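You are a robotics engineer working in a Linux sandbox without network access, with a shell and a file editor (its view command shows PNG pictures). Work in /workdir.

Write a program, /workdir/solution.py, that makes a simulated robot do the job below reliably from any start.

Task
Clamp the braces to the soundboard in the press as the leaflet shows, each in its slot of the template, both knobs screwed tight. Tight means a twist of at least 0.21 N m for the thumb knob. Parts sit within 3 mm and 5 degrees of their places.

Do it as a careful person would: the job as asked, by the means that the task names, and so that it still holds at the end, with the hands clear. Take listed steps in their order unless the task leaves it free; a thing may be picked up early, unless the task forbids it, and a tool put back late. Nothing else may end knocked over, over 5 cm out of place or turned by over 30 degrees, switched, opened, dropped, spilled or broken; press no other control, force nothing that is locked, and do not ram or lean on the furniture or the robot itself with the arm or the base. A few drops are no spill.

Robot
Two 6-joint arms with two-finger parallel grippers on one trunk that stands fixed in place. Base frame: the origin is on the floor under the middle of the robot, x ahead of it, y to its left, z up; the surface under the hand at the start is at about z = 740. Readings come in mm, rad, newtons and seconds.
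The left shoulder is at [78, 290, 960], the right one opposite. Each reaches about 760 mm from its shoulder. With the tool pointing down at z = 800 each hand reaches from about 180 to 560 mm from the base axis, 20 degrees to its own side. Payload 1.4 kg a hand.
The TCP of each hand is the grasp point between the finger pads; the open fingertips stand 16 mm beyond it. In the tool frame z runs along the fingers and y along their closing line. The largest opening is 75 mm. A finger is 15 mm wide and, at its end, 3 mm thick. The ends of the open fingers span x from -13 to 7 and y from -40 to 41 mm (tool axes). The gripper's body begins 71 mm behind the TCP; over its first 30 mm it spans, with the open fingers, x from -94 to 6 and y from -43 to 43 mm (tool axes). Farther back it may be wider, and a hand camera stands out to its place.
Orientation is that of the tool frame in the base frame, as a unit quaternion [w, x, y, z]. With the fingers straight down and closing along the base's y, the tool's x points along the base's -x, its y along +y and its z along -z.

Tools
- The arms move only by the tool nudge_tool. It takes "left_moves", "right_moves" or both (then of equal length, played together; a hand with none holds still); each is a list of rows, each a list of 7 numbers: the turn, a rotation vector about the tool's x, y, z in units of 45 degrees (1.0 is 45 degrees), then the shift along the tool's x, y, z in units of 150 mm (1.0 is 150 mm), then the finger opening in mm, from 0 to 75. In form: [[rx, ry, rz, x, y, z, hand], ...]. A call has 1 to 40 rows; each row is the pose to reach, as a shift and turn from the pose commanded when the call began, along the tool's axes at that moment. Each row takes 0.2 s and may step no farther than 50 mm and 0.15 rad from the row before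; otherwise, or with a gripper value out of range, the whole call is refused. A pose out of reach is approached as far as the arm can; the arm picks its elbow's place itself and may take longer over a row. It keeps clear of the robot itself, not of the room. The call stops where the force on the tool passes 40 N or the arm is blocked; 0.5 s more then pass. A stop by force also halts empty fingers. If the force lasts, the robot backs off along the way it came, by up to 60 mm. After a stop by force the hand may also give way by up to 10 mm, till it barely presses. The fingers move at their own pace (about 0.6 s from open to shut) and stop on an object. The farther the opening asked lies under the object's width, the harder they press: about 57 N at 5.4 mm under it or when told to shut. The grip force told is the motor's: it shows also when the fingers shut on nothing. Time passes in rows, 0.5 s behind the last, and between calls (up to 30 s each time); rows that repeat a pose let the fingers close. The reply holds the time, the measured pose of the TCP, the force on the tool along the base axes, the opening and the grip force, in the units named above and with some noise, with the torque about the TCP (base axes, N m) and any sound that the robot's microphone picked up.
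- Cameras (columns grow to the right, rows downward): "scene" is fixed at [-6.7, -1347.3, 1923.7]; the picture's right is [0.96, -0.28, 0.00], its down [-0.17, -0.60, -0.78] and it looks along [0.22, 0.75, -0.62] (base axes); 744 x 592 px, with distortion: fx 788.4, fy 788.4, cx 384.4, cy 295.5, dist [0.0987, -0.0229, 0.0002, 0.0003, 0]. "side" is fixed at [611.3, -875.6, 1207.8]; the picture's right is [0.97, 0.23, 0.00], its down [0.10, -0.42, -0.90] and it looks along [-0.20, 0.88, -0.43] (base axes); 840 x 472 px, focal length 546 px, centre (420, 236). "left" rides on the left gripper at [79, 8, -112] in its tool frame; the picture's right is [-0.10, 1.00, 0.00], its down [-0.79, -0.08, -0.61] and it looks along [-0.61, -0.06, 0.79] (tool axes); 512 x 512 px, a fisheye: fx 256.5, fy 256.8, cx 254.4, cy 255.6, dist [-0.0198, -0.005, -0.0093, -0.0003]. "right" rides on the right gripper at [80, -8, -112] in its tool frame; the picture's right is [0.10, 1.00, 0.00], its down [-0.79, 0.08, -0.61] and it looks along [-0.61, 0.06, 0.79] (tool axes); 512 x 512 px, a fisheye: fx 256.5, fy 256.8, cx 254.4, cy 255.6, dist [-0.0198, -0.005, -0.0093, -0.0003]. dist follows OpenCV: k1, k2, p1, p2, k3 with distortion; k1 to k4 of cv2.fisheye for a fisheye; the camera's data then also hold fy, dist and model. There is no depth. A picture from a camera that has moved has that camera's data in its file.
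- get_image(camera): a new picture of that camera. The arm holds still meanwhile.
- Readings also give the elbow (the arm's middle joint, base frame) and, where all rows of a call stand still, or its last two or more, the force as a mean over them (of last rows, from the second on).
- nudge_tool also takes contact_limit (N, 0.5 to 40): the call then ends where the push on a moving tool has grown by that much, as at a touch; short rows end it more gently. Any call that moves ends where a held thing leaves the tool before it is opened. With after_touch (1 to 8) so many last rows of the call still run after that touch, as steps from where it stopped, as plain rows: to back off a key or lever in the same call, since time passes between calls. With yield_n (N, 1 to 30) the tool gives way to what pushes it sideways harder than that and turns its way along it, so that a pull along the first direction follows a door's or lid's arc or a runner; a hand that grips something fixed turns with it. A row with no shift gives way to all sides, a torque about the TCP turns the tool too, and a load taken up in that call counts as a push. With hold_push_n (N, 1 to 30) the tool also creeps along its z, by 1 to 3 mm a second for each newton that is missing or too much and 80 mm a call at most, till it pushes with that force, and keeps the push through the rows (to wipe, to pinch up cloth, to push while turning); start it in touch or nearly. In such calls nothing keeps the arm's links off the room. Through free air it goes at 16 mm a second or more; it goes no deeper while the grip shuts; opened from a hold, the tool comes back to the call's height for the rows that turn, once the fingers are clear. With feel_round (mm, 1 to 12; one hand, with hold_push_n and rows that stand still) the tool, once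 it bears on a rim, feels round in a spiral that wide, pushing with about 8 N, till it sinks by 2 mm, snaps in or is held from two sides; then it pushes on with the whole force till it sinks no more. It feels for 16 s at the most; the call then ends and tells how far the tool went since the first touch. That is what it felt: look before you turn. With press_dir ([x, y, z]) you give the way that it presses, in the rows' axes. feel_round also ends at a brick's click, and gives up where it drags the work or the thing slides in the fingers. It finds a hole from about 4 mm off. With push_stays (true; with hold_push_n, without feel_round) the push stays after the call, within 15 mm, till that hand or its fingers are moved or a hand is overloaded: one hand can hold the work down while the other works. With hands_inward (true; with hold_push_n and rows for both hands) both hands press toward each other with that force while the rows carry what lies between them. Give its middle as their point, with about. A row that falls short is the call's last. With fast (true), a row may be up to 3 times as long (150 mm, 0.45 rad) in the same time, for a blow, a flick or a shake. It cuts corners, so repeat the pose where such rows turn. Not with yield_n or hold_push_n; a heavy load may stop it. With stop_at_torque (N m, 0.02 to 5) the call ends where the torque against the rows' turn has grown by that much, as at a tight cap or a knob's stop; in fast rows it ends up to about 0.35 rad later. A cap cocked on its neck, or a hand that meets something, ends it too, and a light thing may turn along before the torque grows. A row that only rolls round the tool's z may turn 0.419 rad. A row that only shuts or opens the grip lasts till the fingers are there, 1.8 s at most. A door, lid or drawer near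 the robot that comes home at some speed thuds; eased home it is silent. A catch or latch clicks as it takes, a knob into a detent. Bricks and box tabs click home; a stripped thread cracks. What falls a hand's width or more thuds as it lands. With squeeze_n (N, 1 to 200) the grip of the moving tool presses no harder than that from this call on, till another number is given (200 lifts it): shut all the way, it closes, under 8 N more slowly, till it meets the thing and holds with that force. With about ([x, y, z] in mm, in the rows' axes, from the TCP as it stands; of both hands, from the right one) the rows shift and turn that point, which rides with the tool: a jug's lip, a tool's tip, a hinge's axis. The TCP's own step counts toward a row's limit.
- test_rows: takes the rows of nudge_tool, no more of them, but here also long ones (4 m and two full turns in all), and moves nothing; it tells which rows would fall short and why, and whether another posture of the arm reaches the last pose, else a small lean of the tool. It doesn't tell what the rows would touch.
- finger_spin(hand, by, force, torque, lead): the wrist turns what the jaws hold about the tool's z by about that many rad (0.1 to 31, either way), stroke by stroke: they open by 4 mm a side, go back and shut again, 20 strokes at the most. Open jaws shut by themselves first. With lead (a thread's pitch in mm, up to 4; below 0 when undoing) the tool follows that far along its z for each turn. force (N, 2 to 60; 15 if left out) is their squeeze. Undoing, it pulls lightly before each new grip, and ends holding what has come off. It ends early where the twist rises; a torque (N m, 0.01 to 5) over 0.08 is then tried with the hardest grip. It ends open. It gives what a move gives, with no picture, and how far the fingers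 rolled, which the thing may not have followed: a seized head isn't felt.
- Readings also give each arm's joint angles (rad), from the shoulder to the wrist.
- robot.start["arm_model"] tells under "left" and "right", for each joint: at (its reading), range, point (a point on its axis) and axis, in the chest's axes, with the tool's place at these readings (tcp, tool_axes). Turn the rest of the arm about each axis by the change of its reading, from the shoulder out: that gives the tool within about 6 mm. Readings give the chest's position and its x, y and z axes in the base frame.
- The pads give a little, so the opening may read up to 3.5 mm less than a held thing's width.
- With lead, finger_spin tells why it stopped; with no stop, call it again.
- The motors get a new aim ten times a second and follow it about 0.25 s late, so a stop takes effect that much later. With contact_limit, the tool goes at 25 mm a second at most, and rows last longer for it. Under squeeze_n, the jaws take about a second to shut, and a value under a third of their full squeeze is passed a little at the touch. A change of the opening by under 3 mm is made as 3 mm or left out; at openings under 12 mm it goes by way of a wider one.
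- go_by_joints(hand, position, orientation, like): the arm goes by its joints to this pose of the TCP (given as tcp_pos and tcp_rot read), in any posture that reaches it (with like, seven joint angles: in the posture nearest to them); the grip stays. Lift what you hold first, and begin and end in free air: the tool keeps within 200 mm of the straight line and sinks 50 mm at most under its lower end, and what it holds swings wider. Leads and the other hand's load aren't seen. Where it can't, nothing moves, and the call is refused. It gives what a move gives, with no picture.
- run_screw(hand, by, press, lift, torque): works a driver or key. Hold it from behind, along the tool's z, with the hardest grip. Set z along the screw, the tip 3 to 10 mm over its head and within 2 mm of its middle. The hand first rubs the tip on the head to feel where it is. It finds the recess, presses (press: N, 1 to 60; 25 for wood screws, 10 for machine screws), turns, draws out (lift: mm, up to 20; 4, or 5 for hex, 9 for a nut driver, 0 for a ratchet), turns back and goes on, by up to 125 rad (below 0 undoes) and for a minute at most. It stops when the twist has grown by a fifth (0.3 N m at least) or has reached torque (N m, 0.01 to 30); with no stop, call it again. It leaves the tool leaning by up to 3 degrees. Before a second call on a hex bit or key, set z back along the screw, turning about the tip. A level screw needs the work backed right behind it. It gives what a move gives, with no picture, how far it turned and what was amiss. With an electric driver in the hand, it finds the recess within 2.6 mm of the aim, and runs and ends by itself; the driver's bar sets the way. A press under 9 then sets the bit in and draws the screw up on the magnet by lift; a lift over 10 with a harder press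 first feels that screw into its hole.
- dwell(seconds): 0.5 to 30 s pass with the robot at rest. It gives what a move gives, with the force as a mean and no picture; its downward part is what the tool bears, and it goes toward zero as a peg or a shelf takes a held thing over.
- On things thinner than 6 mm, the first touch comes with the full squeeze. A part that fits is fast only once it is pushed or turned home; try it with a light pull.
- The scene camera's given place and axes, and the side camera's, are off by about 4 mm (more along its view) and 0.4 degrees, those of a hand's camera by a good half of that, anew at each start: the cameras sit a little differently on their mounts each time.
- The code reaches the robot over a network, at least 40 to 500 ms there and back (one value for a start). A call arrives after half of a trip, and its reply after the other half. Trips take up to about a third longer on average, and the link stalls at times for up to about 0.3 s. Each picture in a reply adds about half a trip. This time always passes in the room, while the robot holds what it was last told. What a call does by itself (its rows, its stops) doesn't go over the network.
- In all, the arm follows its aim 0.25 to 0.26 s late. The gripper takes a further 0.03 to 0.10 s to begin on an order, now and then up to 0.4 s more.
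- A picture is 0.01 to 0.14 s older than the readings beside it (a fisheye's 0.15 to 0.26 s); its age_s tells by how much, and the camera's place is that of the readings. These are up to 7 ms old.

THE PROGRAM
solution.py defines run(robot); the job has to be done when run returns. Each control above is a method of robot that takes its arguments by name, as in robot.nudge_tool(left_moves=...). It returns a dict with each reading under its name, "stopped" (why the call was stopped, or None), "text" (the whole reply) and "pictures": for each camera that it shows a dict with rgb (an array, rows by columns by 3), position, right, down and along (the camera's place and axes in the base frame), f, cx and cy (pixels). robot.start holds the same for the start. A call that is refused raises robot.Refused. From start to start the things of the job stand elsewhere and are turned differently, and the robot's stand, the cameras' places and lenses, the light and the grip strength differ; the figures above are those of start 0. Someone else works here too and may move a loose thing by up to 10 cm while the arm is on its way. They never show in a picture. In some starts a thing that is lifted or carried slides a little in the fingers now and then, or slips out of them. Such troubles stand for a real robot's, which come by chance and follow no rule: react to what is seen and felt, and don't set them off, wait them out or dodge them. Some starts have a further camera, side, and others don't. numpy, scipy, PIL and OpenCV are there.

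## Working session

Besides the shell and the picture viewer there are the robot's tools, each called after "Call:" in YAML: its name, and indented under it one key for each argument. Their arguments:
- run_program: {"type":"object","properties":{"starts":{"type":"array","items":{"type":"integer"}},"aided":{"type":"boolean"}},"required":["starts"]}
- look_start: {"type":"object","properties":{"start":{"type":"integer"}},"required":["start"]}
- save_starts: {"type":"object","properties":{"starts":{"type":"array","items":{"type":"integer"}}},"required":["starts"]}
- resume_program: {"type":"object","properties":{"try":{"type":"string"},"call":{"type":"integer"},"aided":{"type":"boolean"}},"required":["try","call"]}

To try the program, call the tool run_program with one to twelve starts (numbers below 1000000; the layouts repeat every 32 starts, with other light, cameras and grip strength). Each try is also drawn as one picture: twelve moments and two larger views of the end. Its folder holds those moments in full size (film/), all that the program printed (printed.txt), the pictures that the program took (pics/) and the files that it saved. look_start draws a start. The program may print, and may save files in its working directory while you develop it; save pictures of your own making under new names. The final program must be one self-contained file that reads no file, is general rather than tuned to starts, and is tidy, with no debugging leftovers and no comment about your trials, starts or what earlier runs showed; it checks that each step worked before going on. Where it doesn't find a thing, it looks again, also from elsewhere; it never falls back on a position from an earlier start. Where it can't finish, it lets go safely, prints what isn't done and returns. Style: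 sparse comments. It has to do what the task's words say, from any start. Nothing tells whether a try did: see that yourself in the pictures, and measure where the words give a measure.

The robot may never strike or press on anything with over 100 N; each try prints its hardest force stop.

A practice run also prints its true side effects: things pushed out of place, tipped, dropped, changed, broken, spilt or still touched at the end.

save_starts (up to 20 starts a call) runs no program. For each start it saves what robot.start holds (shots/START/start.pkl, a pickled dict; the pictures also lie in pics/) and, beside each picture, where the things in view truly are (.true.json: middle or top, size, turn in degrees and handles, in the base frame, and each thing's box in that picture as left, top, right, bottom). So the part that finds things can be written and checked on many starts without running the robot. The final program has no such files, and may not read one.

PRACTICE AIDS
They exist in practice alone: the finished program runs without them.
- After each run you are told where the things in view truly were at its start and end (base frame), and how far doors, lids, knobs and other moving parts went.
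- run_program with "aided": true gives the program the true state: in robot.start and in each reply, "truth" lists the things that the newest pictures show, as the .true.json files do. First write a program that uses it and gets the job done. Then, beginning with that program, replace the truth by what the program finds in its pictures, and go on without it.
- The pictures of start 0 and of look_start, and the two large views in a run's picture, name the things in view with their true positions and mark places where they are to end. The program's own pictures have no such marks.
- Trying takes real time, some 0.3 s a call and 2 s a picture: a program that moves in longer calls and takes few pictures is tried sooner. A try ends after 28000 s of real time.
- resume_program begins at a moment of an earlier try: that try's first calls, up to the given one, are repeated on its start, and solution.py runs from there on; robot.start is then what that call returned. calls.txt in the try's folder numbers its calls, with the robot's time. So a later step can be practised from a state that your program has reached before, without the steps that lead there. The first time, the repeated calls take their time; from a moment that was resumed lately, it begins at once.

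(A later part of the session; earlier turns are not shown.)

```bash
cd /workdir && wc -l src/* && cat src/a_geom.py src/b_vision.py src/c_shapes.py
```

```text
  194 src/a_geom.py
  200 src/b_vision.py
  163 src/c_shapes.py
  255 src/d_arm.py
  175 src/e_find.py
  194 src/f_bench.py
  161 src/g_plan.py
  319 src/h_hands.py
  346 src/i_job.py
 2007 total
"""Clamps the braces to the soundboard in the press, guided by the two hand cameras."""
import contextlib
import itertools

import cv2
import numpy as np
from scipy.interpolate import CubicSpline
from scipy.spatial.transform import Rotation

DEG = np.pi / 180
TABLE = 740.0
UP = np.array([0.0, 0.0, 1.0])


class Trouble(Exception):
    """A step that did not work out."""


# Geometry

def unit(v):
    v = np.asarray(v, float)
    return v / np.linalg.norm(v, axis=-1, keepdims=True)


def rot(v):
    return cv2.Rodrigues(np.array(v, float))[0]


def rvec(R):
    return Rotation.from_matrix(R).as_rotvec()


def rx(a):
    c, s = np.cos(a), np.sin(a)
    return np.array([[1, 0, 0], [0, c, -s], [0, s, c]])


def ry(a):
    c, s = np.cos(a), np.sin(a)
    return np.array([[c, 0, s], [0, 1, 0], [-s, 0, c]])


def rz(a):
    c, s = np.cos(a), np.sin(a)
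    return np.array([[c, -s, 0], [s, c, 0], [0, 0, 1]])


def pose(R=None, p=(0, 0, 0)):
    T = np.eye(4)
    if R is not None:
        T[:3, :3] = R
    T[:3, 3] = p
    return T


def shift(x=0.0, y=0.0, z=0.0):
    return pose(None, (x, y, z))


def flat(x=0.0, y=0.0, z=0.0, yaw=0.0):
    return pose(rz(yaw), (x, y, z))


def yaw_of(T):
    return np.arctan2(T[1, 0], T[0, 0])


def tilt_of(T):
    return np.arccos(np.clip(T[2, 2], -1, 1))


def inv(T):
    return pose(T[:3, :3].T, -T[:3, :3].T @ T[:3, 3])


def apply(T, P):
    return np.asarray(P, float) @ T[:3, :3].T + T[:3, 3]


def twist(x):
    return pose(rot(x[:3]), x[3:6])


def untwist(T):
    return np.r_[rvec(T[:3, :3]), T[:3, 3]]


def adjoint(T):
    """Carries a twist from the frame T to the frame that T is given in."""
    R, p = T[:3, :3], T[:3, 3]
    A = np.zeros((6, 6))
    A[:3, :3] = A[3:, 3:] = R
    A[3:, :3] = np.array([[0, -p[2], p[1]], [p[2], 0, -p[0]], [-p[1], p[0], 0]]) @ R
    return A


def spread(turn, move):
    """Covariance of a twist from deviations in degrees and mm."""
    return np.diag(np.r_[np.ones(3) * turn * DEG, np.ones(3) * move] ** 2)


def carried(cov, T):
    A = adjoint(T)
    return A @ cov @ A.T


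def apart(A, B):
    return float(np.linalg.norm(A[:2, 3] - B[:2, 3]))


def rect(a, b, x=0.0, y=0.0, turn=0.0):
    return np.array([[-a, -b], [a, -b], [a, b], [-a, b]]) / 2 @ rz(turn)[:2, :2].T + [x, y]


def circle(r, x=0.0, y=0.0, n=48):
    a = np.arange(n) * 2 * np.pi / n
    return np.c_[x + r * np.cos(a), y + r * np.sin(a)]


def lifted(poly, z):
    return np.c_[poly, np.full(len(poly), z)]


def resample(poly, step, gap=0.0):
    """Points along a closed polygon with their tangents, kept a gap away from its corners."""
    d = np.roll(poly, -1, 0) - poly
    seg = np.linalg.norm(d, axis=1)
    a, tan, seg = poly[seg > 1e-6], unit(d[seg > 1e-6]), seg[seg > 1e-6]
    ends = np.r_[0, np.cumsum(seg)]
    n = max(1, round(ends[-1] / step))
    s = (np.arange(n) + .5) * ends[-1] / n
    sharp = ends[:-1][(tan * np.roll(tan, 1, 0)).sum(1) < .8]
    if gap and len(sharp):
        s = s[np.abs(s[:, None] - np.r_[sharp, sharp + ends[-1]]).min(1) > gap]
    i = np.searchsorted(ends, s) - 1
    return a[i] + tan[i] * (s - ends[i])[:, None], tan[i]


# Arm kinematics

SIDE = {'left': 1, 'right': -1}
SHOULDER = {hand: np.array([60.0, 300.0 * side, 960.0]) for hand, side in SIDE.items()}
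UPPER, FORE, WRIST = 264.0, float(np.hypot(245, 60)), 74.0
CRANK = float(np.arctan2(60, 245))
TOOL = np.array([44.0, 0.0, 166.3])
Q_MIN = np.array([-2.583, -1.536, 0.035, -1.536, 0.035, -2.059]) + .02
Q_MAX = np.array([3.019, 2.059, 3.054, 1.536, 3.107, 2.059]) - .02
Q_MIN[2] = CRANK + .2
DOWN = np.diag([-1.0, 1.0, -1.0])


def chain(hand, q):
    """Tool pose, joint points and joint axes for six joint angles."""
    s = SIDE[hand]
    R = rz(-s * q[0])
    p0 = SHOULDER[hand]
    p1 = p0 + R[:, 0] * 20
    y = R[:, 1]
    R = R @ ry(q[1])
    p2 = p1 + R[:, 2] * UPPER
    R = R @ ry(q[2] - np.pi / 2)
    p3 = p2 + R @ [245, 0, 60]
    R = R @ ry(q[3] - np.pi / 2)
    p4 = p3 - R[:, 2] * WRIST
    roll = s * R[:, 0]
    R = R @ rx(s * (q[4] - np.pi / 2))
    spin = s * R[:, 2]
    R = R @ rz(s * q[5]) @ DOWN
    return pose(R, p4 + R @ TOOL), np.array([p0, p1, p2, p3, p4, p4]), np.array([-s * UP, y, y, y, roll, spin])


def joints(hand, T):
    """Joint angles for tool poses (any leading axes), and the mm of stretch that the arm has left."""
    s = SIDE[hand]
    R = T[..., :3, :3]
    w = T[..., :3, 3] - R @ TOOL - SHOULDER[hand]
    a = np.arctan2(w[..., 1], w[..., 0])
    c, n = np.cos(a)[..., None], np.sin(a)[..., None]
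    out, across = c * R[..., 0, :] + n * R[..., 1, :], c * R[..., 1, :] - n * R[..., 0, :]
    pitch = np.arctan2(-out[..., 2], -R[..., 2, 2])
    roll = np.arcsin(np.clip(across[..., 2], -1, 1))
    spin = np.arctan2(-across[..., 0], across[..., 1])
    u = np.hypot(w[..., 0], w[..., 1]) - 20 + WRIST * np.sin(pitch)
    v = w[..., 2] + WRIST * np.cos(pitch)
    d = np.hypot(u, v)
    bend = np.arccos(np.clip((d * d - UPPER ** 2 - FORE ** 2) / (2 * UPPER * FORE), -1, np.cos(.2)))
    lift = np.arctan2(u, v) - np.arctan2(FORE * np.sin(bend), UPPER + FORE * np.cos(bend))
    q = [-s * a, lift, bend + CRANK, pitch + np.pi - lift - bend - CRANK, np.pi / 2 + s * roll, s * spin]
    return np.stack(q, -1), UPPER + FORE - d


def screws(points, axes):
    return np.vstack([axes.T, np.cross(points, axes).T])


# Pictures and edges

GAMMA = 1.75


class Picture:
    """A fisheye picture. T is the camera's pose, cov its uncertainty, free the pixels that are not covered."""

    def __init__(self, data, gains=1.0):
        self.img = np.ascontiguousarray(data['rgb'] * gains, np.float32)
        self.f = np.array([data['f'], data['fy']], float)
        self.c = np.array([data['cx'], data['cy']], float)
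        self.k = np.array(data['dist'], float)
        h, w = self.img.shape[:2]
        self.free = (np.hypot(*np.meshgrid(np.arange(w) - self.c[0], np.arange(h) - self.c[1])) < 1.02 * self.f[0]).astype(np.uint8)
        self.T, self.cov = np.eye(4), np.zeros((6, 6))

    def stretch(self, angle):
        u, k = np.minimum(angle, 1.3) ** 2, self.k
        return 1 + u * (k[0] + u * (k[1] + u * (k[2] + u * k[3])))

    def lens(self, P):
        r = np.hypot(P[:, 0], P[:, 1]) + 1e-9
        angle = np.arctan2(r, P[:, 2])
        return P[:, :2] * (angle * self.stretch(angle) / r)[:, None] * self.f + self.c

    def project(self, P):
        return self.lens(apply(inv(self.T), np.reshape(P, (-1, 3))))

    def on_plane(self, uv, z):
        d = (np.reshape(uv, (-1, 2)) - self.c) / self.f
        angle = r = np.hypot(d[:, 0], d[:, 1]) + 1e-9
        for _ in range(5):
            angle = r / self.stretch(angle)
        ray = np.c_[d * (np.sin(angle) / r)[:, None], np.cos(angle)] @ self.T[:3, :3].T
        return self.T[:3, 3] + ray * ((z - self.T[2, 3]) / np.minimum(ray[:, 2], -1e-3))[:, None]

    def sample(self, uv, img=None, mode=cv2.INTER_LINEAR):
        uv = np.asarray(uv, np.float32)
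        return cv2.remap(self.img if img is None else img, uv[..., 0], uv[..., 1], mode)

    def ortho(self, T, xs, ys):
        """Colours on a grid in the plane of T, and where they are seen."""
        X, Y = np.meshgrid(xs, ys)
        uv = self.project(apply(T, np.c_[X.ravel(), Y.ravel(), np.zeros(X.size)])).reshape(*X.shape, 2)
        return self.sample(uv), self.sample(uv, self.free, cv2.INTER_NEAREST) > 0

    def shadow(self, lumps, C, grow=0):
        """The pixels covered by convex lumps of points that lie at C in the camera's frame."""
        mask = np.zeros_like(self.free)
        for points in lumps:
            uv = np.clip(self.lens(apply(C, points)), -900, 1400)
            cv2.fillConvexPoly(mask, cv2.convexHull(np.round(uv * 8).astype(np.int32)), 1, shift=3)
        return cv2.dilate(mask, cv2.getStructuringElement(cv2.MORPH_ELLIPSE, (2 * grow + 1,) * 2))

    def without(self, mask):
        pic = object.__new__(Picture)
        pic.__dict__.update(self.__dict__, free=self.free & (mask == 0))
        return pic


class Edges:
    """Points on a body's edges: place, tangent, the normals of both faces, colour step and kind."""
    OUTLINE, MARK, LINE = range(3)

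    def __init__(self, P, T, N1, N2, w, kind):
        self.P, self.T, self.N1, self.N2, self.w = (np.broadcast_to(np.asarray(a, float), (len(P), 3)) for a in (P, T, N1, N2, w))
        self.kind = np.broadcast_to(kind, len(P))

    def fields(self):
        return self.P, self.T, self.N1, self.N2, self.w, self.kind

    def __add__(self, other):
        return Edges(*map(np.concatenate, zip(self.fields(), other.fields())))

    def __getitem__(self, keep):
        return Edges(*(a[keep] for a in self.fields()))

    def raised(self, z):
        return Edges(self.P + UP * z, *self.fields()[1:])

    def coloured(self, w):
        return Edges(*self.fields()[:4], w, self.kind)


def ring(poly, z, w, kind=Edges.MARK, step=3.0, up=1.0):
    """Edges along a level polygon that has its matter on the left."""
    p, t = resample(poly, step, 1.0)
    return Edges(lifted(p, z), lifted(t, 0), UP * up, lifted(t[:, ::-1] * [1, -1], 0), w, kind)


def prism(poly, z0, z1, w, step=3.0):
    return ring(poly, z1, w, Edges.OUTLINE, step) + ring(poly, z0, w, Edges.OUTLINE, step, -1.0)


def moulded(poly, profile, w, step):
    """Silhouette edges of a body whose outline is inset by so much at each height."""
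    p, t = resample(poly, step, 1.0 + profile[-1][0])
    out = lifted(t[:, ::-1] * [1, -1], 0)
    normals = [-UP] + [out * rise + UP * inward for inward, rise in unit(np.diff(profile, axis=0))] + [UP]
    rings = [Edges(lifted(p, z) - out * inset, lifted(t, 0), a, b, w, Edges.OUTLINE) for (inset, z), a, b in zip(profile, normals, normals[1:])]
    return sum(rings[1:], rings[0])


def stroke(a, b, n, facing, out, w, kind=Edges.MARK):
    return Edges(np.linspace(a, b, n), unit(np.subtract(b, a)), facing, out, w, kind)


def block(a, b, h, foot, w):
    """Edges of an upright block with a chamfer (inset, height) round its foot; its ends get as many points as its sides."""
    edges = [stroke((x, y, foot[1] + 1.2), (x, y, h - 1.5), max(2, int(h / 1.5) - 2), (np.sign(x), 0, 0), (0, np.sign(y), 0), w, Edges.OUTLINE)
             for x, y in rect(a, b)]
    for k, (length, across, step) in enumerate([(b, a, .7), (a, b, 5)] * 2):
        out, along = rz(k * np.pi / 2).T[:2]
        slope = unit(out * foot[1] - UP * foot[0])
        for inset, z, *faces, kind in ((foot[0], 0, -UP, slope, Edges.OUTLINE), (0, foot[1], slope, out, Edges.OUTLINE), (0, h, UP, out, Edges.MARK)):
            middle, half = out * (across / 2 - inset) + UP * z, along * (length / 2 - 1.2 - inset)
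            edges.append(stroke(middle - half, middle + half, int(length / step), *faces, w, kind))
    return sum(edges[1:], edges[0])


def rounded(size, middle, r, w):
    """Silhouette edges of a box with rounded edges."""
    half, edges = np.array(size) / 2 - r, []
    for k, step in enumerate((3, 1.2, 1.2)):
        along, u, v = np.roll(np.eye(3), -k, 0)
        for angle in np.arange(15, 360, 30) * DEG:
            one, out, two = (u * np.cos(angle + d) + v * np.sin(angle + d) for d in (-15 * DEG, 0, 15 * DEG))
            centre = middle + half * np.sign(out) + r * out
            edges.append(stroke(centre - half * along, centre + half * along, int(2 * half[k] / step), one, two, w, Edges.OUTLINE))
    return sum(edges[1:], edges[0])


def locate(pic, E, C):
    """Indices, pixels, outward normals and pose derivatives of the edges that face the camera."""
    eye = inv(C)[:3, 3] - E.P
    one, two = (eye * E.N1).sum(1) > 0, (eye * E.N2).sum(1) > 0
    X = apply(C, E.P)
    uv = pic.lens(X)
    free = pic.sample(uv[None], pic.free, cv2.INTER_NEAREST)[0] > 0
    idx = np.flatnonzero(np.where(E.kind == Edges.OUTLINE, one != two, one) & free)
    X, uv = X[idx], uv[idx]
    D = np.stack([(pic.lens(X + e) - uv) / .01 for e in np.eye(3) * .01], 2) @ C[:3, :3]
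    n = unit(np.einsum('nij,nj->ni', D, E.T[idx])[:, ::-1] * [1, -1] + 1e-12)
    g = np.einsum('ni,nij->nj', n, D)
    out = E.N2[idx] + E.N1[idx] * (E.kind[idx] == Edges.OUTLINE)[:, None]
    sign = np.where((g * out).sum(1) < 0, -1.0, 1.0)[:, None]
    return idx, uv, n * sign, np.c_[np.cross(E.P[idx], g), g] * sign


def find_edges(pic, uv, n, w, line, reach):
    """Offset along n and strength of the best colour step, or dark line, near each pixel; where w is zero any step counts."""
    s = np.arange(-reach - 1.5, reach + 1.6, .5)
    grid = uv[:, None] + s[None, :, None] * n[:, None]
    along = n[:, None, ::-1] * [1, -1]
    v = sum(pic.sample(grid + k * along) for k in (-1.2, 0, 1.2)) / 3
    if reach < 4:
        level = v.mean(1, keepdims=True) + 5
        v = level * (v / level) ** GAMMA / GAMMA
    v = v[:, :-2] * .25 + v[:, 1:-1] * .5 + v[:, 2:] * .25
    step = np.where(line[:, None, None], v[:, :-4] + v[:, 4:] - 2 * v[:, 2:-2], (v[:, :-4] + v[:, 1:-3] - v[:, 3:-1] - v[:, 4:]) / 2)
    score = np.where(w.any(1)[:, None], np.einsum('nsc,nc->ns', step, w), .6 * np.linalg.norm(step, axis=2))
    s = s[3:-3]
    free = pic.sample(grid[:, 3:-3], pic.free, cv2.INTER_NEAREST) > 0
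    peak = np.zeros_like(free)
    peak[:, 1:-1] = (score[:, 1:-1] >= score[:, :-2]) & (score[:, 1:-1] > score[:, 2:]) & free[:, :-2] & free[:, 2:]
    i = np.arange(len(uv))
    j = np.clip((np.where(peak, score, 0) * np.exp(-(s / reach) ** 2)).argmax(1), 1, len(s) - 2)
    a, b, c = score[i, j - 1], score[i, j], score[i, j + 1]
    return s[j] + .25 * np.clip((a - c) / np.minimum(a - 2 * b + c, -1e-6), -1, 1), np.where(peak[i, j], b, 0)


class Fit:
    """A body's pose C in the camera's frame, found from its edges; cov is the doubt about the guess, in the body's frame."""

    def __init__(self, pic, E, guess, cov, reach=None):
        self.C, self.info, self.cov, self.good, self.share = guess, np.zeros((6, 6)), cov, 0, 0.0
        prior = np.linalg.inv(cov)
        idx, uv, n, J = locate(pic, E, guess)
        if len(idx) < 8:
            return
        if reach is None:
            reach = min(36, 2.5 * np.sqrt(np.einsum('ni,ij,nj->n', J, cov, J).mean()))
        for reach in [r for r in (36, 25, 16, 10, 6, 4) if r < reach * 1.3] + [3, 2]:
            idx, uv, n, J = locate(pic, E, self.C)
            if len(idx) < 8:
                return
            off, strength = find_edges(pic, uv, n, E.w[idx], E.kind[idx] == Edges.LINE, reach)
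            so_far, x = untwist(inv(guess) @ self.C), np.zeros(6)
            for soft in (reach * .6, reach * .3, reach * .2, max(reach * .12, .4)):
                weight = (strength > 3) / (1 + ((off - J @ x) / soft) ** 2) ** 2 / max(soft, .7) ** 2
                info = (J.T * weight) @ J
                x = np.linalg.solve(info + prior, (J.T * weight) @ off - prior @ so_far)
            self.C = self.C @ twist(x)
        good = (strength > 3) & (np.abs(off - J @ x) < .8)
        self.info, self.cov = info, np.linalg.inv(info + prior)
        self.good, self.share = int(good.sum()), float(good.mean())
        self.seen, self.hits, self.strength = idx, good, strength


# The gripper

MOUNT = {'left': twist([-0.4965, -0.5479, 1.6022, 79.5, 7.6, -112.1]), 'right': twist([-0.5336, -0.4842, 1.4160, 79.7, -7.8, -112.2])}
FINGER = np.array([[16, -3, 2.6], [6, -12, 4.5], [-12, -29, 8], [-36, -52, 18], [-45, -92, 22], [-71, -92, 25]])  # z, back edge, thickness


def box_points(low, high, step):
    axes = [np.linspace(a, b, max(2, round((b - a) / step) + 1)) for a, b in zip(low, high)]
    P = np.stack(np.meshgrid(*axes), -1).reshape(-1, 3)
    return P[(np.isclose(P, low) | np.isclose(P, high)).any(1)]


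def finger_lumps(width):
    lumps = []
    for side in (1, -1):
        for a, b in zip(FINGER, FINGER[1:]):
            levels = np.linspace(a, b, 4)
            lumps.append(np.array([(x, side * (width / 2 + y), z) for z, back, thick in levels
                                   for x in np.linspace(back, 7, 4) for y in (0, thick)]))
    return lumps


BODY = [box_points((-94, -44, -101), (7, 44, -66), 15), box_points((-75, -30, -190), (-13, 30, -101), 30)]
CAMERA = box_points((66, -22, -138), (98, 22, -107), 15)


def finger_edges(width):
    edges = []
    for side in (1, -1):
        def at(x, y, z):
            return x, side * (width / 2 + y), z
        for a, b, n, out in ((at(6.7, 3.5, 11.5), at(6.7, 7.1, -9), 10, (0, side, 0)), (at(6.7, 11.7, -21.5), at(6.7, 23, -48.5), 10, (0, side, 0)),
                             (at(6.7, .6, 15.2), at(6.7, 1.4, 15.2), 3, UP), (at(-18, 0, -1), at(-38, 1.55, -21.6), 8, (0, -side, 0))):
            edges.append(stroke(a, b, n, (.6, 0, -.8), out, (-.3, -.6, -.1)))
    return sum(edges[1:], edges[0])


def white_balance(pic, hand):
    """Channel gains that take out a hand camera's colour cast, going by the grey of the gripper's body."""
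    body = pic.img[cv2.erode(pic.shadow(BODY[:1], inv(MOUNT[hand])), np.ones((25, 25))) & pic.free > 0]
    grey = body[body.max(1) < 1.6 * np.median(body.max(1))].mean(0)
    return np.array([1.05, 1.0, .92]) * grey[1] / grey


def pointing(heading, tilt=0.0, lean=0.0):
    """Tool axes: fingers down with the camera behind, tipped ahead by tilt and to the left by lean."""
    return rz(heading) @ ry(-tilt) @ rx(lean) @ DOWN


# The things

def eared(a, b, r, tip, half, ear_r):
    """Outline of a plate with round corners and an ear at each end."""
    arc = circle(1, n=24)[:7]
    quarter = np.vstack([[tip - ear_r, half - ear_r] + ear_r * arc, [a, half], [a - r, b - r] + r * arc])
    upper = np.vstack([quarter, quarter[::-1] * [-1, 1]])
    return np.vstack([upper, -upper])


def guitar():
    radii = np.array([118.1, 118.8, 119.3, 118.7, 113.9, 102.7, 84.8, 67.5, 59.6, 55.9, 55.0, 56.1, 59.6, 66.2, 75.1, 86.4, 97.7,
                      107.5, 115.4, 120.7, 122.7, 122.2, 120.5, 119.2, 118.6])
    radii = np.r_[radii, radii[-2::-1]]
    spline = CubicSpline(np.linspace(0, 240, len(radii)), radii, bc_type='periodic')
    return spline(np.arange(240))[:, None] * circle(1, n=240)


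def tabbed(body, tip, half):
    upper = body[body[:, 1] > half + 1.5]
    upper = np.vstack([[tip, half], [upper[0, 0], half], upper, [upper[-1, 0], half], [-tip, half]])
    return np.vstack([upper, upper[::-1] * [1, -1]])


def slices(outline, z0, z1, step=12.0):
    """A plate cut into convex lumps."""
    p = np.vstack([resample(outline, 2.0)[0], outline])
    cuts = np.linspace(p[:, 0].min(), p[:, 0].max(), 2 + int(np.ptp(p[:, 0]) / step))
    strips = [p[(p[:, 0] >= a - 1) & (p[:, 0] <= b + 1)] for a, b in zip(cuts, cuts[1:])]
    return [np.vstack([lifted(s, z0), lifted(s, z1)]) for s in strips]


class Shape:
    """Edges to fit, lumps that hide what is behind, and boxes (x, y, half length, half width, top) to keep clear of."""

    def __init__(self, name, edges, lumps, boxes, outline, top, holes=(), weight=.1, squeeze=30):
        self.name, self.edges, self.lumps, self.boxes = name, edges, lumps, np.array(boxes, float)
        self.outline, self.top, self.holes, self.weight, self.squeeze = outline, top, holes, weight, squeeze
        self.grasps, self.rough = [], []
        self.ends = np.outer([1, -1], [np.clip(outline[:, 0].max(), 20, STUD) if name != 'caul' else STUD, 0, 0])


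STUD, STUD_TOP, THREAD_TOP, SHANK_TOP, CAUL_LEVEL, CAUL_TOP = 131.0, 45.0, 35.5, 23.7, 18.0, 28.0
TIGHT = .33  # N m beyond the wrist's friction, well over the .21 that is asked
FOOT = (1.0, 1.5)  # inset and height of the chamfer round a brace's foot
WOOD, PALE = (1, -1, 0), (.7, -.3, 0)
SOUND_HOLE = circle(23, 46)
HOLES = np.array([(STUD, 0, 0), (-STUD, 0, 0)])
STUD_HOLES = [circle(4.4, STUD), circle(4.4, -STUD)]
CAUL_HANDLE = rounded((170.6, 22.1, 24.3), UP * 21.75, 4, (1, -.5, -.5))
SLOTS = {'cross brace': [flat(88, 0, 0, 90 * DEG), flat(10, 0, 0, 90 * DEG)],
         'fan brace': [flat(-45, -34, 0, 7 * DEG), flat(-45, 0), flat(-45, 34, 0, -7 * DEG)],
         'tail block': [flat(-100, 0, 0, 90 * DEG)]}
SIZES = {'cross brace': (88, 9, 16), 'fan brace': (68, 7, 16), 'tail block': (40, 16, 16)}


def press_shape():
    outline = rect(328, 184)
    edges = ring(rect(327.8, 183.4), -1.25, WOOD, Edges.OUTLINE, 4) + ring(rect(327, 182.7), -21.5, WOOD, Edges.OUTLINE, 4, -1.0)
    edges += ring(circle(23.2, 46), 0, (-.4, -.2, 0)) + ring(guitar(), 0, (.4, .3, 0), Edges.LINE)
    boxes = [(0, 0, 164, 92, 0)] + [(s * x, 0, a, b, top) for s in (1, -1) for x, a, b, top in ((STUD, 4, 4, STUD_TOP), (154, 7, 21, 18))]
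    return Shape('press', edges, slices(outline, -21, 0, 40), boxes, outline, 0, [SOUND_HOLE])


def board_shape():
    outline = tabbed(guitar(), 144, 14.1)
    edges = prism(outline, 0, 2, PALE) + ring(circle(22.9, 46.2)[::-1], 2, (.4, .2, 0), step=2.5)
    for hole in STUD_HOLES:
        edges += ring(hole[::-1], 2, (.5, 0, 0), step=1.5)
    return Shape('soundboard', edges, slices(outline, 0, 2), [(0, 0, 120, 85, 2), (0, 0, 144, 14, 2)], outline, 2, [SOUND_HOLE], .5, 25)


def template_shape():
    outline, bright = eared(112, 60, 12.3, 144, 15, 5), (1, -.7, -.2)
    holes = [SOUND_HOLE] + [rect(SIZES[name][0] + 1.4, SIZES[name][1] + 1.4, *S[:2, 3], yaw_of(S)) for name in SLOTS for S in SLOTS[name]]
    edges = ring(outline, 7, bright)
    for hole in holes + STUD_HOLES:
        edges += ring(hole[::-1], 7, bright, step=2.5)
    return Shape('template', edges, slices(outline, 0, 7), [(0, 0, 112, 60, 7), (0, 0, 144, 15, 7)], outline, 7, holes, 1.8, 55)


def caul_shape():
    handle, haze = rect(170.5, 22), (.8, -.5, .6)
    edges = prism(eared(117.2, 50, 12.4, 160.4, 17, 5), 0, 9.8, haze) + CAUL_HANDLE
    for hole in STUD_HOLES:
        edges += ring(hole[::-1], 9.8, haze, step=1.5)
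    boxes = [(0, 0, 117, 50, 10), (0, 0, 160, 17, 10), (0, 0, 86, 11, 34)]
    return Shape('caul', edges, slices(handle, 10, 34, 30), boxes, handle, 30, weight=3.0, squeeze=55)


def block_shape(name, a, b, h):
    outline, hue = rect(a, b), (1, -.55, -.1)
    edges = block(a, b, h - .2, FOOT, hue) if h >= b else block(a, b - .8, h - .2, (.1, .3), hue)
    return Shape(name, edges, [np.vstack([lifted(outline, 0), lifted(outline, h)])], [(0, 0, a / 2, b / 2, h)], outline, h, squeeze=40)


def knob_shape():
    outline = circle(15.7, n=12)
    edges = moulded(circle(14.95), [(0, 5.9), (0, 15.3), (1.5, 17)], (.4, -1, .3), 1.5) + ring(circle(4.1)[::-1], 17, (.3, .3, .3), step=1.0)
    return Shape('knob', edges, [np.vstack([lifted(outline, 0), lifted(outline, 17)])], [(0, 0, 14, 14, 17)], outline, 17)


def rest_shape():
    outline = rect(164, 80, -15)
    return Shape('rest', None, slices(outline, 0, 24, 60), [(59, 0, 8, 40, 24), (-89, 0, 8, 40, 24), (-15, 0, 70, 15, 10)], outline, 24)


PRESS, BOARD, TEMPLATE, CAUL, KNOB, REST = press_shape(), board_shape(), template_shape(), caul_shape(), knob_shape(), rest_shape()
UPRIGHT = {name: block_shape(name, a, b, h) for name, (a, b, h) in SIZES.items()}
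LYING = {name: block_shape(name, a, h, b) for name, (a, b, h) in SIZES.items() if b < h}
LANDMARKS = {PRESS: PRESS.edges, TEMPLATE: TEMPLATE.edges, CAUL: CAUL_HANDLE}
SMALL = [KNOB, *UPRIGHT.values(), *LYING.values()]
```

```bash
cd /workdir && cat src/d_arm.py src/e_find.py
```

```text
# The arms

class Model:
    """Where a hand truly is: the read chain with a displaced base, joint offsets, sag, gains and a camera mount."""
    DOUBT = np.r_[np.array([1, 1, 2]) * DEG, 8, 8, 8, np.array([2.5] * 5 + [1, 1, 4, 4] + [.2] * 6 + [.2] * 3) * DEG, .7, .7, .7]
    PLAY = np.array([.13, .04, .04, .06, .13, .13]) * DEG

    def __init__(self, hand):
        self.hand, self.mount = hand, MOUNT[hand]
        self.par, self.cov = np.zeros(len(self.DOUBT)), np.diag(self.DOUBT ** 2)

    def load(self, q):
        """Gravity's torque on each joint, roughly."""
        T, p, axes = chain(self.hand, q)
        centres = np.array([(p[1] + p[2]) / 2, (p[2] + p[3]) / 2, p[3], p[4] + 40 * T[:3, 2]])
        masses = np.array([[1.2, 1, .4, 1], [0, 1, .4, 1], [0, 0, 0, 1], [0, 0, 0, 1]]) / 1000
        arms = centres[None] - p[1:5, None]
        return np.r_[0, ((axes[1:5, 1:2] * arms[..., 0] - axes[1:5, 0:1] * arms[..., 1]) * masses).sum(1), 0]

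    def terms(self, q):
        return np.c_[np.eye(6)[:, 1:], np.diag(self.load(q))[:, 1:5], np.diag(q - [0, .8, 1.3, .7, 1.57, 0])]

    def base(self):
        return shift(*SHOULDER[self.hand]) @ twist(self.par[:6]) @ shift(*-SHOULDER[self.hand])

    def chain(self, q):
        T, p, axes = chain(self.hand, q + self.terms(q) @ self.par[6:-6])
        base = self.base()
        return base @ T, screws(apply(base, p), axes @ base[:3, :3].T)

    def tool(self, q):
        return self.chain(q)[0]

    def eye(self):
        return self.mount @ twist(self.par[-6:])

    def camera(self, q):
        """The camera's pose, its derivatives by the parameters, and its scatter from play, as twists in the room."""
        T, S = self.chain(q)
        T = T @ self.eye()
        J = np.c_[adjoint(shift(*SHOULDER[self.hand])), S @ self.terms(q), adjoint(T)]
        return T, J, (S * self.PLAY ** 2) @ S.T + carried(spread(.04, .2), T)

    def solve(self, T):
        """The joint readings at which the tool is at T, or as near as the arm gets."""
        q = np.clip(joints(self.hand, T)[0], Q_MIN, Q_MAX)
        for _ in range(3):
            q = np.clip(joints(self.hand, T @ inv(self.tool(q)) @ chain(self.hand, q)[0])[0], Q_MIN, Q_MAX)
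        return q


def calibrate(models, views, press):
    """Fits both arms' models and the press's place to views (hand, joints, fit, z); those with a z only tell level and height."""
    n = len(Model.DOUBT)
    prior = np.diag(np.r_[Model.DOUBT, Model.DOUBT, .3, 100, 100] ** -2.0)
    for _ in range(3):
        H, g = prior.copy(), -prior @ np.r_[models['left'].par, models['right'].par, 0, 0, 0]
        for hand, q, fit, z in views:
            T, J, scatter = models[hand].camera(q)
            seen = T @ fit.C
            X = press if z is None else flat(*seen[:2, 3], z, yaw_of(seen))
            A = adjoint(inv(X))
            cov = A @ scatter @ A.T + np.linalg.inv(fit.info + np.linalg.inv(spread(20, 200)))
            if z is not None:
                cov += spread(np.array([.15, .15, 60]), [500, 500, .6])
            D = np.zeros((6, 2 * n + 3))
            D[:, (0 if hand == 'left' else n):][:, :n] = A @ J
            D[2:5, -3:] = -np.eye(3) * (z is None)
            r, W = untwist(inv(X) @ seen), np.linalg.inv(cov)
            predicted = cov + A @ J @ models[hand].cov @ J.T @ A.T
            W /= max(1, r @ np.linalg.solve(predicted, r) / 20)
            H += D.T @ W @ D
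            g -= D.T @ W @ r
        cov = np.linalg.inv(H)
        x = cov @ g
        for hand, at in (('left', 0), ('right', n)):
            models[hand].par += x[at:at + n]
        press = press @ flat(x[-2], x[-1], 0, x[-3])
    cov = np.linalg.inv(H[:-3, :-3])
    models['left'].cov, models['right'].cov = cov[:n, :n], cov[n:, n:]
    return press


class Arm:
    """Moves one arm by its joints and leads each of them past its friction."""
    SCATTER = np.array([.1, .16, .26, .2, .13, .13]) * DEG
    FRICTION, LOAD_FRICTION, SAG = np.array([[.49, .47, .69, .57, .76, .64], [0, .97, 0, 3.9, 5, 0], [0, .22, .22, .9, 5.5, 0]]) * DEG
    GIVE = np.array([0, .56, .85, 4.5, 4.6, 4.5]) * DEG / 1000
    SUBSETS = [np.array(s, bool) for s in itertools.product((0, 1), repeat=6)]

    def __init__(self, robot, hand):
        self.robot, self.hand, self.model = robot, hand, Model(hand)
        self.drag, self.bias = np.zeros(6), np.zeros(6)
        self.opening, self.held, self.fingers = 75.0, None, []
        self.gains = white_balance(Picture(robot.start['pictures'][hand]), hand)
        self.note(robot.start)
        self.aim = self.q.copy()

    def note(self, reply):
        q = np.array(reply[self.hand + '_joint angles'], float)[[0, 1, 3, 4, 5, 6]]
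        T, points, axes = chain(self.hand, q)
        J = np.cross(axes, T[:3, 3] - points).T
        miss = reply[self.hand + '_tcp_pos'] - T[:3, 3]
        self.q = q + np.linalg.solve(J.T @ J + np.eye(6) * 300 ** 2, J.T @ miss)
        self.width = float(reply[self.hand + '_width'])
        self.force, self.torque = np.array(reply[self.hand + '_force']), np.array(reply[self.hand + '_ft_torque'])

    def tool(self):
        return self.model.tool(self.q)

    def stretched(self):
        """Whether the elbow is so nearly straight that it is slow to take up a new aim."""
        return self.q[2] < CRANK + 36 * DEG

    def holds(self):
        return bool(self.held) and self.width > self.held.grasp.span - 5

    def twist_about(self, point):
        """The torque on the tool about the vertical through a point."""
        return self.torque[2] + np.cross(self.tool()[:3, 3] - point, self.force)[2] / 1000

    def anchor(self):
        """Sets the commanded pose to the present one; only in free air."""
        q = np.clip(self.q, Q_MIN, Q_MAX)
        T = chain(self.hand, q)[0]
        x, y, z, w = Rotation.from_matrix(T[:3, :3]).as_quat().tolist()
        self.note(self.robot.go_by_joints(hand=self.hand, position=T[:3, 3].tolist(), orientation=[w, x, y, z], like=np.insert(q, 2, 0).tolist()))
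        self.aim = q

    def send(self, aims, pace=1.0, **options):
        """Plays joint aims, with rows in between where a step would be too long."""
        path, last = [], self.aim
        for aim in np.clip(aims, Q_MIN, Q_MAX):
            poses = [chain(self.hand, q)[0] for q in np.linspace(last, aim, 5)]
            steps = np.array([untwist(inv(a) @ b) for a, b in zip(poses, poses[1:])])
            n = 4 * max(np.linalg.norm(steps[:, :3], axis=1).max() / .135, np.linalg.norm(steps[:, 3:], axis=1).max() / 44) / pace
            path += list(np.linspace(last, aim, int(n) + 2)[1:])
            last = aim
        while path:
            back, rows = inv(chain(self.hand, self.aim)[0]), []
            for q in path[:40]:
                x = untwist(back @ chain(self.hand, q)[0])
                if np.linalg.norm(x[:3]) > 2.9:
                    break
                rows.append([*(x[:3] / (45 * DEG)).tolist(), *(x[3:] / 150).tolist(), float(self.opening)])
            reply = self.robot.nudge_tool(**{self.hand + '_moves': rows}, **options)
            self.note(reply)
            self.aim, path = path[len(rows) - 1], path[len(rows):]
            if reply['stopped'] or 'out of reach' in reply['text']:
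                self.aim = self.q.copy()
                raise Trouble(f"the {self.hand} arm was stopped: {reply['stopped'] or 'out of reach'}")

    def led(self, q, way=0):
        """The aim that drags the joints to q while they move the given way, or rests them there."""
        load = self.model.load(q)
        aim = q + way * (self.FRICTION + self.LOAD_FRICTION * np.abs(load) + self.drag) - self.SAG * load + self.bias
        if self.held:
            T, points, axes = chain(self.hand, q)
            aim += self.GIVE * self.held.shape.weight * np.cross(axes, (T @ self.held.X)[:3, 3] - points)[:, 2]
        return aim

    def leading(self, path):
        """Aims for joint waypoints, with the friction taken up beforehand."""
        aims, last = [], self.q
        for q in path:
            way = np.sign(q - last) * (np.abs(q - last) > .02 * DEG)
            aims += [self.led(last + (q - last) * .02, way), self.led(q, way)]
            last = q
        return aims, way

    def follow(self, path, pace=1.0, learn=True):
        start, (aims, way), repeats = self.q, self.leading(path), 3 if self.stretched() else 1
        self.send(aims + [aims[-1]] * repeats + [self.led(path[-1])] * repeats, pace)
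        if learn:
            stuck = np.abs(self.q - start) < .3 * np.abs(path[-1] - start)
            miss = np.clip(path[-1] - self.q + .15 * DEG * way * stuck, -.5 * DEG, .5 * DEG)
            self.drag = np.clip(self.drag + .12 * miss * way, -.25 * DEG, .6 * DEG)
            self.bias = np.clip(self.bias + .18 * miss * np.abs(way), -DEG, DEG)

    def relax(self):
        """Stops pushing on whatever is in the way."""
        self.send([self.led(self.q)] * 2)

    def line(self, T, step=25.0):
        start = self.tool()
        turn, move = rvec(T[:3, :3] @ start[:3, :3].T), T[:3, 3] - start[:3, 3]
        n = 1 + int(max(np.linalg.norm(move) / step, np.linalg.norm(turn) / .2))
        return [self.model.solve(pose(rot(turn * k / n) @ start[:3, :3], start[:3, 3] + move * k / n)) for k in range(1, n + 1)]

    def rise(self, height, pace=.25):
        self.follow(self.line(shift(z=height) @ self.tool()), pace)

    def dipped(self, q, depth):
        """The joint angles that put the tool lower by the shoulder alone."""
        T, S = self.model.chain(q)
        return q - np.eye(6)[1] * depth / (adjoint(shift(*-T[:3, 3])) @ S)[5, 1]

    def motion(self, points):
        """Where points of the tool's frame are, how they move with the joints, and how the tool turns."""
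        T, S = self.model.chain(self.q)
        P = apply(T, points)
        return P, np.stack([S[3:] + np.cross(S[:3].T, p).T for p in P]), S[:3]

    def mend(self, measure, within, tries):
        """Creeps, by the joints that do it best, till the error is small; measure gives it with its derivative."""
        for k in range(tries):
            error, J = measure()
            if np.linalg.norm(error) < within * (1 + .6 * k / tries):
                break
            options = []
            for use in self.SUBSETS[1:]:
                step = np.zeros(6)
                step[use] = np.linalg.solve(J[:, use].T @ J[:, use] + np.eye(use.sum()) * 60, J[:, use].T @ error)
                step = np.clip(self.q + step, Q_MIN, Q_MAX) - self.q
                options.append((np.sum((error - J @ step) ** 2) + .6 * np.sum((J[:, use] * self.SCATTER[use]) ** 2), step))
            left, step = min(options, key=lambda o: o[0])
            if left > error @ error:
                break
            self.follow([self.q + step], .3)

    def settle(self, goal, within=1.0, weights=(.4, .4, .5, 1, 1, .8), tries=4):
        """Brings the fingertips to their place; the weights are per degree and per mm."""
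        tip, W = np.array([[0, 0, 12.0]]), np.asarray(weights) / [DEG, DEG, DEG, 1, 1, 1]

        def measure():
            P, J, turn = self.motion(tip)
            return W * np.r_[rvec(goal[:3, :3] @ self.tool()[:3, :3].T), (apply(goal, tip) - P)[0]], W[:, None] * np.vstack([turn, J[0]])

        self.mend(measure, within, tries)

    def grip(self, opening, **options):
        self.opening = float(np.clip(opening, 0, 75))
        self.send([self.aim if self.stretched() else self.led(self.q)] * 2, **options)

    def look(self):
        """A picture from this hand's camera, with the gripper masked."""
        pic = Picture(self.robot.get_image(camera=self.hand)['pictures'][self.hand], self.gains)
        pic.q, pic.hand = self.q.copy(), self.hand
        if self.width > 70 and len(self.fingers) < 7:
            self.learn_mount(pic)
        self.place_camera(pic)
        return pic.without(pic.shadow(finger_lumps(self.width) + BODY, inv(self.model.mount), 2))

    def place_camera(self, pic):
        pic.T, J, scatter = self.model.camera(pic.q)
        pic.cov = J @ self.model.cov @ J.T + scatter

    def learn_mount(self, pic):
        mount = MOUNT[self.hand]
        fit = Fit(pic, finger_edges(self.width), inv(mount), carried(spread(.2, 1.7), mount))
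        if fit.share > .7:
            self.fingers.append(untwist(mount @ fit.C))
            self.model.mount = inv(twist(np.median(self.fingers, 0))) @ mount


# Finding things

def table_green(pic):
    img = pic.img[pic.free > 0]
    green = img[(img[:, 1] > 1.12 * img[:, 0]) & (img[:, 1] > 1.05 * img[:, 2])]
    return np.median(green, 0) if len(green) > 300 else np.array([55.0, 85.0, 60.0])


def ramp(value, middle, half):
    return np.clip((value - middle) / half, -1, 1)


def orange(img, green):
    return ramp((img[..., 0] - img[..., 1]) / (img[..., 0] + img[..., 1] + 30), .24, .06)


def wooden(img, green):
    return np.minimum(ramp((img[..., 0] - img[..., 1]) / green[1], .12, .12), -orange(img, green))


def pale(img, green):
    red, level, blue = np.log((img + 4) / (green + 4)).transpose(2, 0, 1)
    return np.minimum(ramp(level - 2 * (red - blue), -.78, .15), ramp(red - level, .28, .06))


def stencil(shape, yaw, cell):
    """Weights that like the shape's colour within its outline and dislike it around and in its holes."""
    half = int((np.linalg.norm(shape.outline, axis=1).max() + 16) / cell)

    def filled(polys):
        mask = np.zeros((2 * half + 1,) * 2, np.uint8)
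        cv2.fillPoly(mask, [np.round((p @ rz(yaw)[:2, :2].T / cell + half) * 8).astype(np.int32) for p in polys], 1, shift=3)
        return mask

    body, holes = filled([shape.outline]), filled(shape.holes)
    around = cv2.dilate(body, np.ones((7, 7), np.uint8)) - body
    return sum(k * m.astype(np.float32) / max(1, m.sum()) for k, m in ((.5, body - holes), (-.35, around), (-.15, holes)))


def guesses(pic, shape, z, cue, count=4, cell=4.0):
    """The most likely level poses of a large thing that stands at height z."""
    xs, ys = np.arange(100, 900, cell), np.arange(-760, 760, cell)
    img, seen = pic.ortho(shift(z=z + shape.top), xs, ys)
    votes = (cue(img, table_green(pic)) * seen).astype(np.float32)
    found = []
    for yaw in np.arange(0, 360, 6) * DEG:
        _, score, _, (i, j) = cv2.minMaxLoc(cv2.filter2D(votes, -1, stencil(shape, yaw, cell), borderType=cv2.BORDER_CONSTANT))
        found.append((score, flat(xs[i], ys[j], z, yaw)))
    best = []
    for score, X in sorted(found, key=lambda f: -f[0]):
        if score > .3 and all(apart(X, B) > 25 or abs(yaw_of(inv(B) @ X)) > 20 * DEG for B in best):
            best.append(X)
    return best[:count]


def fit_at(pic, edges, X, doubt):
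    """Fits edges near the pose X in the room; the fit's X is the pose as this arm's model sees it."""
    fit = Fit(pic, edges, inv(pic.T) @ X, doubt + carried(pic.cov, inv(X)))
    fit.X = pic.T @ fit.C
    return fit


def on_table(move, turn, height=.3):
    return spread(np.array([.1, .1, turn]), np.array([move, move, height]))


def levelled(X, z):
    return flat(X[0, 3], X[1, 3], z, yaw_of(X))


def search(pic, shape, z, cue):
    fits = [fit_at(pic, shape.edges, X, on_table(5, 3)) for X in guesses(pic, shape, z, cue)]
    fits = [f for f in fits if f.share > .55 and f.good > .25 * len(shape.edges.P) / 2]
    return max(fits, key=lambda f: f.good * f.share, default=None)


# Redness and blueness of the things, as logarithms against the mat's colour.
PALETTE = {'mat': [(0, 0), (.06, -.08)], 'knob': [(.24, .17)], 'holder': [(.45, .12), (.56, .04)], 'template': [(1.15, -.9)],
           'cross brace': [(.38, -.12), (.46, -.27)], 'fan brace': [(.62, -.23), (.69, -.38), (.78, -.6)],
           'tail block': [(.8, -.05), (.92, -.18), (1.02, -.35)]}


def stuff(pic):
    """For each name in the palette, the pixels that have its colour."""
    img = np.log((cv2.GaussianBlur(pic.img, (0, 0), .9) + 4) / (table_green(pic) + 4)).astype(np.float32)
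    red, blue = img[..., 0] - img[..., 1], img[..., 2] - img[..., 1]
    gaps = np.array([np.min([(red - r) ** 2 + (blue - b) ** 2 for r, b in hues], 0) for hues in PALETTE.values()])
    nearest = gaps.argmin(0)
    masks = {name: (nearest == k).astype(np.uint8) for k, name in enumerate(PALETTE)}
    masks['knob'] &= img[..., 1] < 0
    return masks


def moments(pic, pixels, z):
    """Level pose, length and width of a patch that is taken to lie at height z."""
    P = pic.on_plane(pixels, z)[:, :2]
    spreads, axes = np.linalg.eigh(np.cov(P.T))
    return flat(*P.mean(0), z, np.arctan2(axes[1, 1], axes[0, 1])), *np.sqrt(12 * np.abs(spreads[::-1]))


def patches(pic, mask):
    mask = cv2.morphologyEx(cv2.morphologyEx(mask, cv2.MORPH_OPEN, np.ones((3, 3))), cv2.MORPH_CLOSE, np.ones((5, 5)))
    count, labels, stats, _ = cv2.connectedComponentsWithStats(mask & pic.free, connectivity=4)
    return [(labels == k).astype(np.uint8) for k in range(1, count) if 50 < stats[k, 4] < 20000]


def judged(pic, masks, shape, fit):
    """Gives a fit its merit: how well the shape's colour fills its silhouette and ends there, and how its top's edges agree."""
    body = pic.shadow(shape.lumps, fit.C)
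    inner, rim, outer = (op(body, np.ones((k, k))) & pic.free for op, k in ((cv2.erode, 3), (cv2.dilate, 5), (cv2.dilate, 11)))
    fit.shape, fit.merit, around = shape, 0.0, outer - rim
    if fit.good >= 15 and inner.sum() > 20:
        filled, spilt = ((masks[shape.name] & part).sum() / inner.sum() for part in (inner, around))
        top = fit.hits[shape.edges.P[fit.seen, 2] > shape.top - 1]
        fit.merit = (.55 * filled + .35 * top.sum() / max(1, len(top)) + .1 * fit.share - 1.5 * spilt) * (.35 + .65 * (body & pic.free).sum() / body.sum())
        ground = masks['mat'] if shape is KNOB else masks['mat'] | masks['holder']
        fit.merit *= min(1, .3 + (ground & around).sum() / max(1, around.sum()))
    return fit


def fit_patch(pic, masks, shape, patch):
    """Fits a small part, on the mat or in the holder, to a patch of its colour."""
    around = cv2.dilate(patch, np.ones((9, 9)))
    in_holder = shape.name in SIZES and (around & masks['holder']).sum() > 1.5 * (around & masks['mat']).sum()
    z, doubt = (TABLE + 4, 1.2) if in_holder else (TABLE, .4)
    goal = moments(pic, cv2.findNonZero(patch), z + shape.top / 2)[0]
    X = levelled(goal, z)
    for _ in range(3):
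        body = pic.shadow(shape.lumps, inv(pic.T) @ X) & pic.free
        if body.sum() > 20:
            now = moments(pic, cv2.findNonZero(body), z + shape.top / 2)[0]
            turn = (yaw_of(goal) - yaw_of(now) + np.pi / 2) % np.pi - np.pi / 2
            X = shift(*goal[:3, 3] - now[:3, 3]) @ X @ flat(yaw=turn * (shape is not KNOB))
    return judged(pic, masks, shape, fit_at(pic, shape.edges, X, on_table(1.5, 2, doubt)))


def foot_side(pic, fit, shape):
    """Whether a lying brace, seen from its side, has its foot towards +y or -y: the chamfer there makes a second crease."""
    eye, ys, misfits = inv(fit.C)[:3, 3], np.arange(-11, 12.5, .25), {}
    near, run = np.sign(eye[1]), (abs(eye[1]) - 8) / (eye[2] - shape.top)
    profile = pic.ortho(fit.X @ shift(z=shape.top), np.arange(-24, 25.), near * ys)[0].mean(1)
    for foot, steps in ((near, [-7.7, 8.3 - FOOT[1], 8.1 + FOOT[0] * run]), (-near, [-7.5, 8.1])):
        bands = [np.c_[np.ones(len(ys)), np.tanh((ys[:, None] - steps - offset) / blur)] for offset in np.arange(-2, 2, .1) for blur in (.7, .9, 1.1, 1.3)]
        misfits[foot] = len(steps) * min(np.linalg.lstsq(B, profile, rcond=None)[1].sum() for B in bands)
    return min(misfits, key=misfits.get)


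def find_small(pic, masks):
    fits = []
    for name in [KNOB.name, *SIZES]:
        for patch in patches(pic, masks[name]):
            X, length, width = moments(pic, cv2.findNonZero(patch), TABLE + 10)
            if X[0, 3] > 170 and np.linalg.norm(pic.T[:3, 3] - X[:3, 3]) < 480 and width < 55:
                fits += [fit_patch(pic, masks, s, patch) for s in SMALL if s.name == name and .45 < length / np.ptp(s.outline[:, 0]) < 1.9]
    kept = []
    for fit in sorted(fits, key=lambda f: -f.merit):
        if fit.merit > .55 and all(apart(fit.X, k.X) > 14 for k in kept):
            kept.append(fit)
    return kept


def arrivals(pic, before):
    """The patches where something lies that an earlier picture from the same place did not show."""
    def tones(img):
        red, green, blue = cv2.split(np.log(cv2.GaussianBlur(img, (0, 0), .9) + 12))
        return cv2.merge([red - green, blue - green, .35 * green])

    grid = np.indices(pic.free.shape)[::-1].transpose(1, 2, 0)
    uv = before.project(pic.on_plane(grid, TABLE + 20)).reshape(grid.shape)
    now, then, near, masks = tones(pic.img), tones(before.sample(uv)), np.ones((3, 3)), stuff(pic)
    then += np.median((now - then)[pic.free > 0], 0)
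    differs = np.linalg.norm(now - np.clip(now, cv2.erode(then, near), cv2.dilate(then, near)), axis=2) > .07
    return patches(pic, differs & before.sample(uv, before.free, cv2.INTER_NEAREST) & ~(masks['mat'] | masks['holder']))
```

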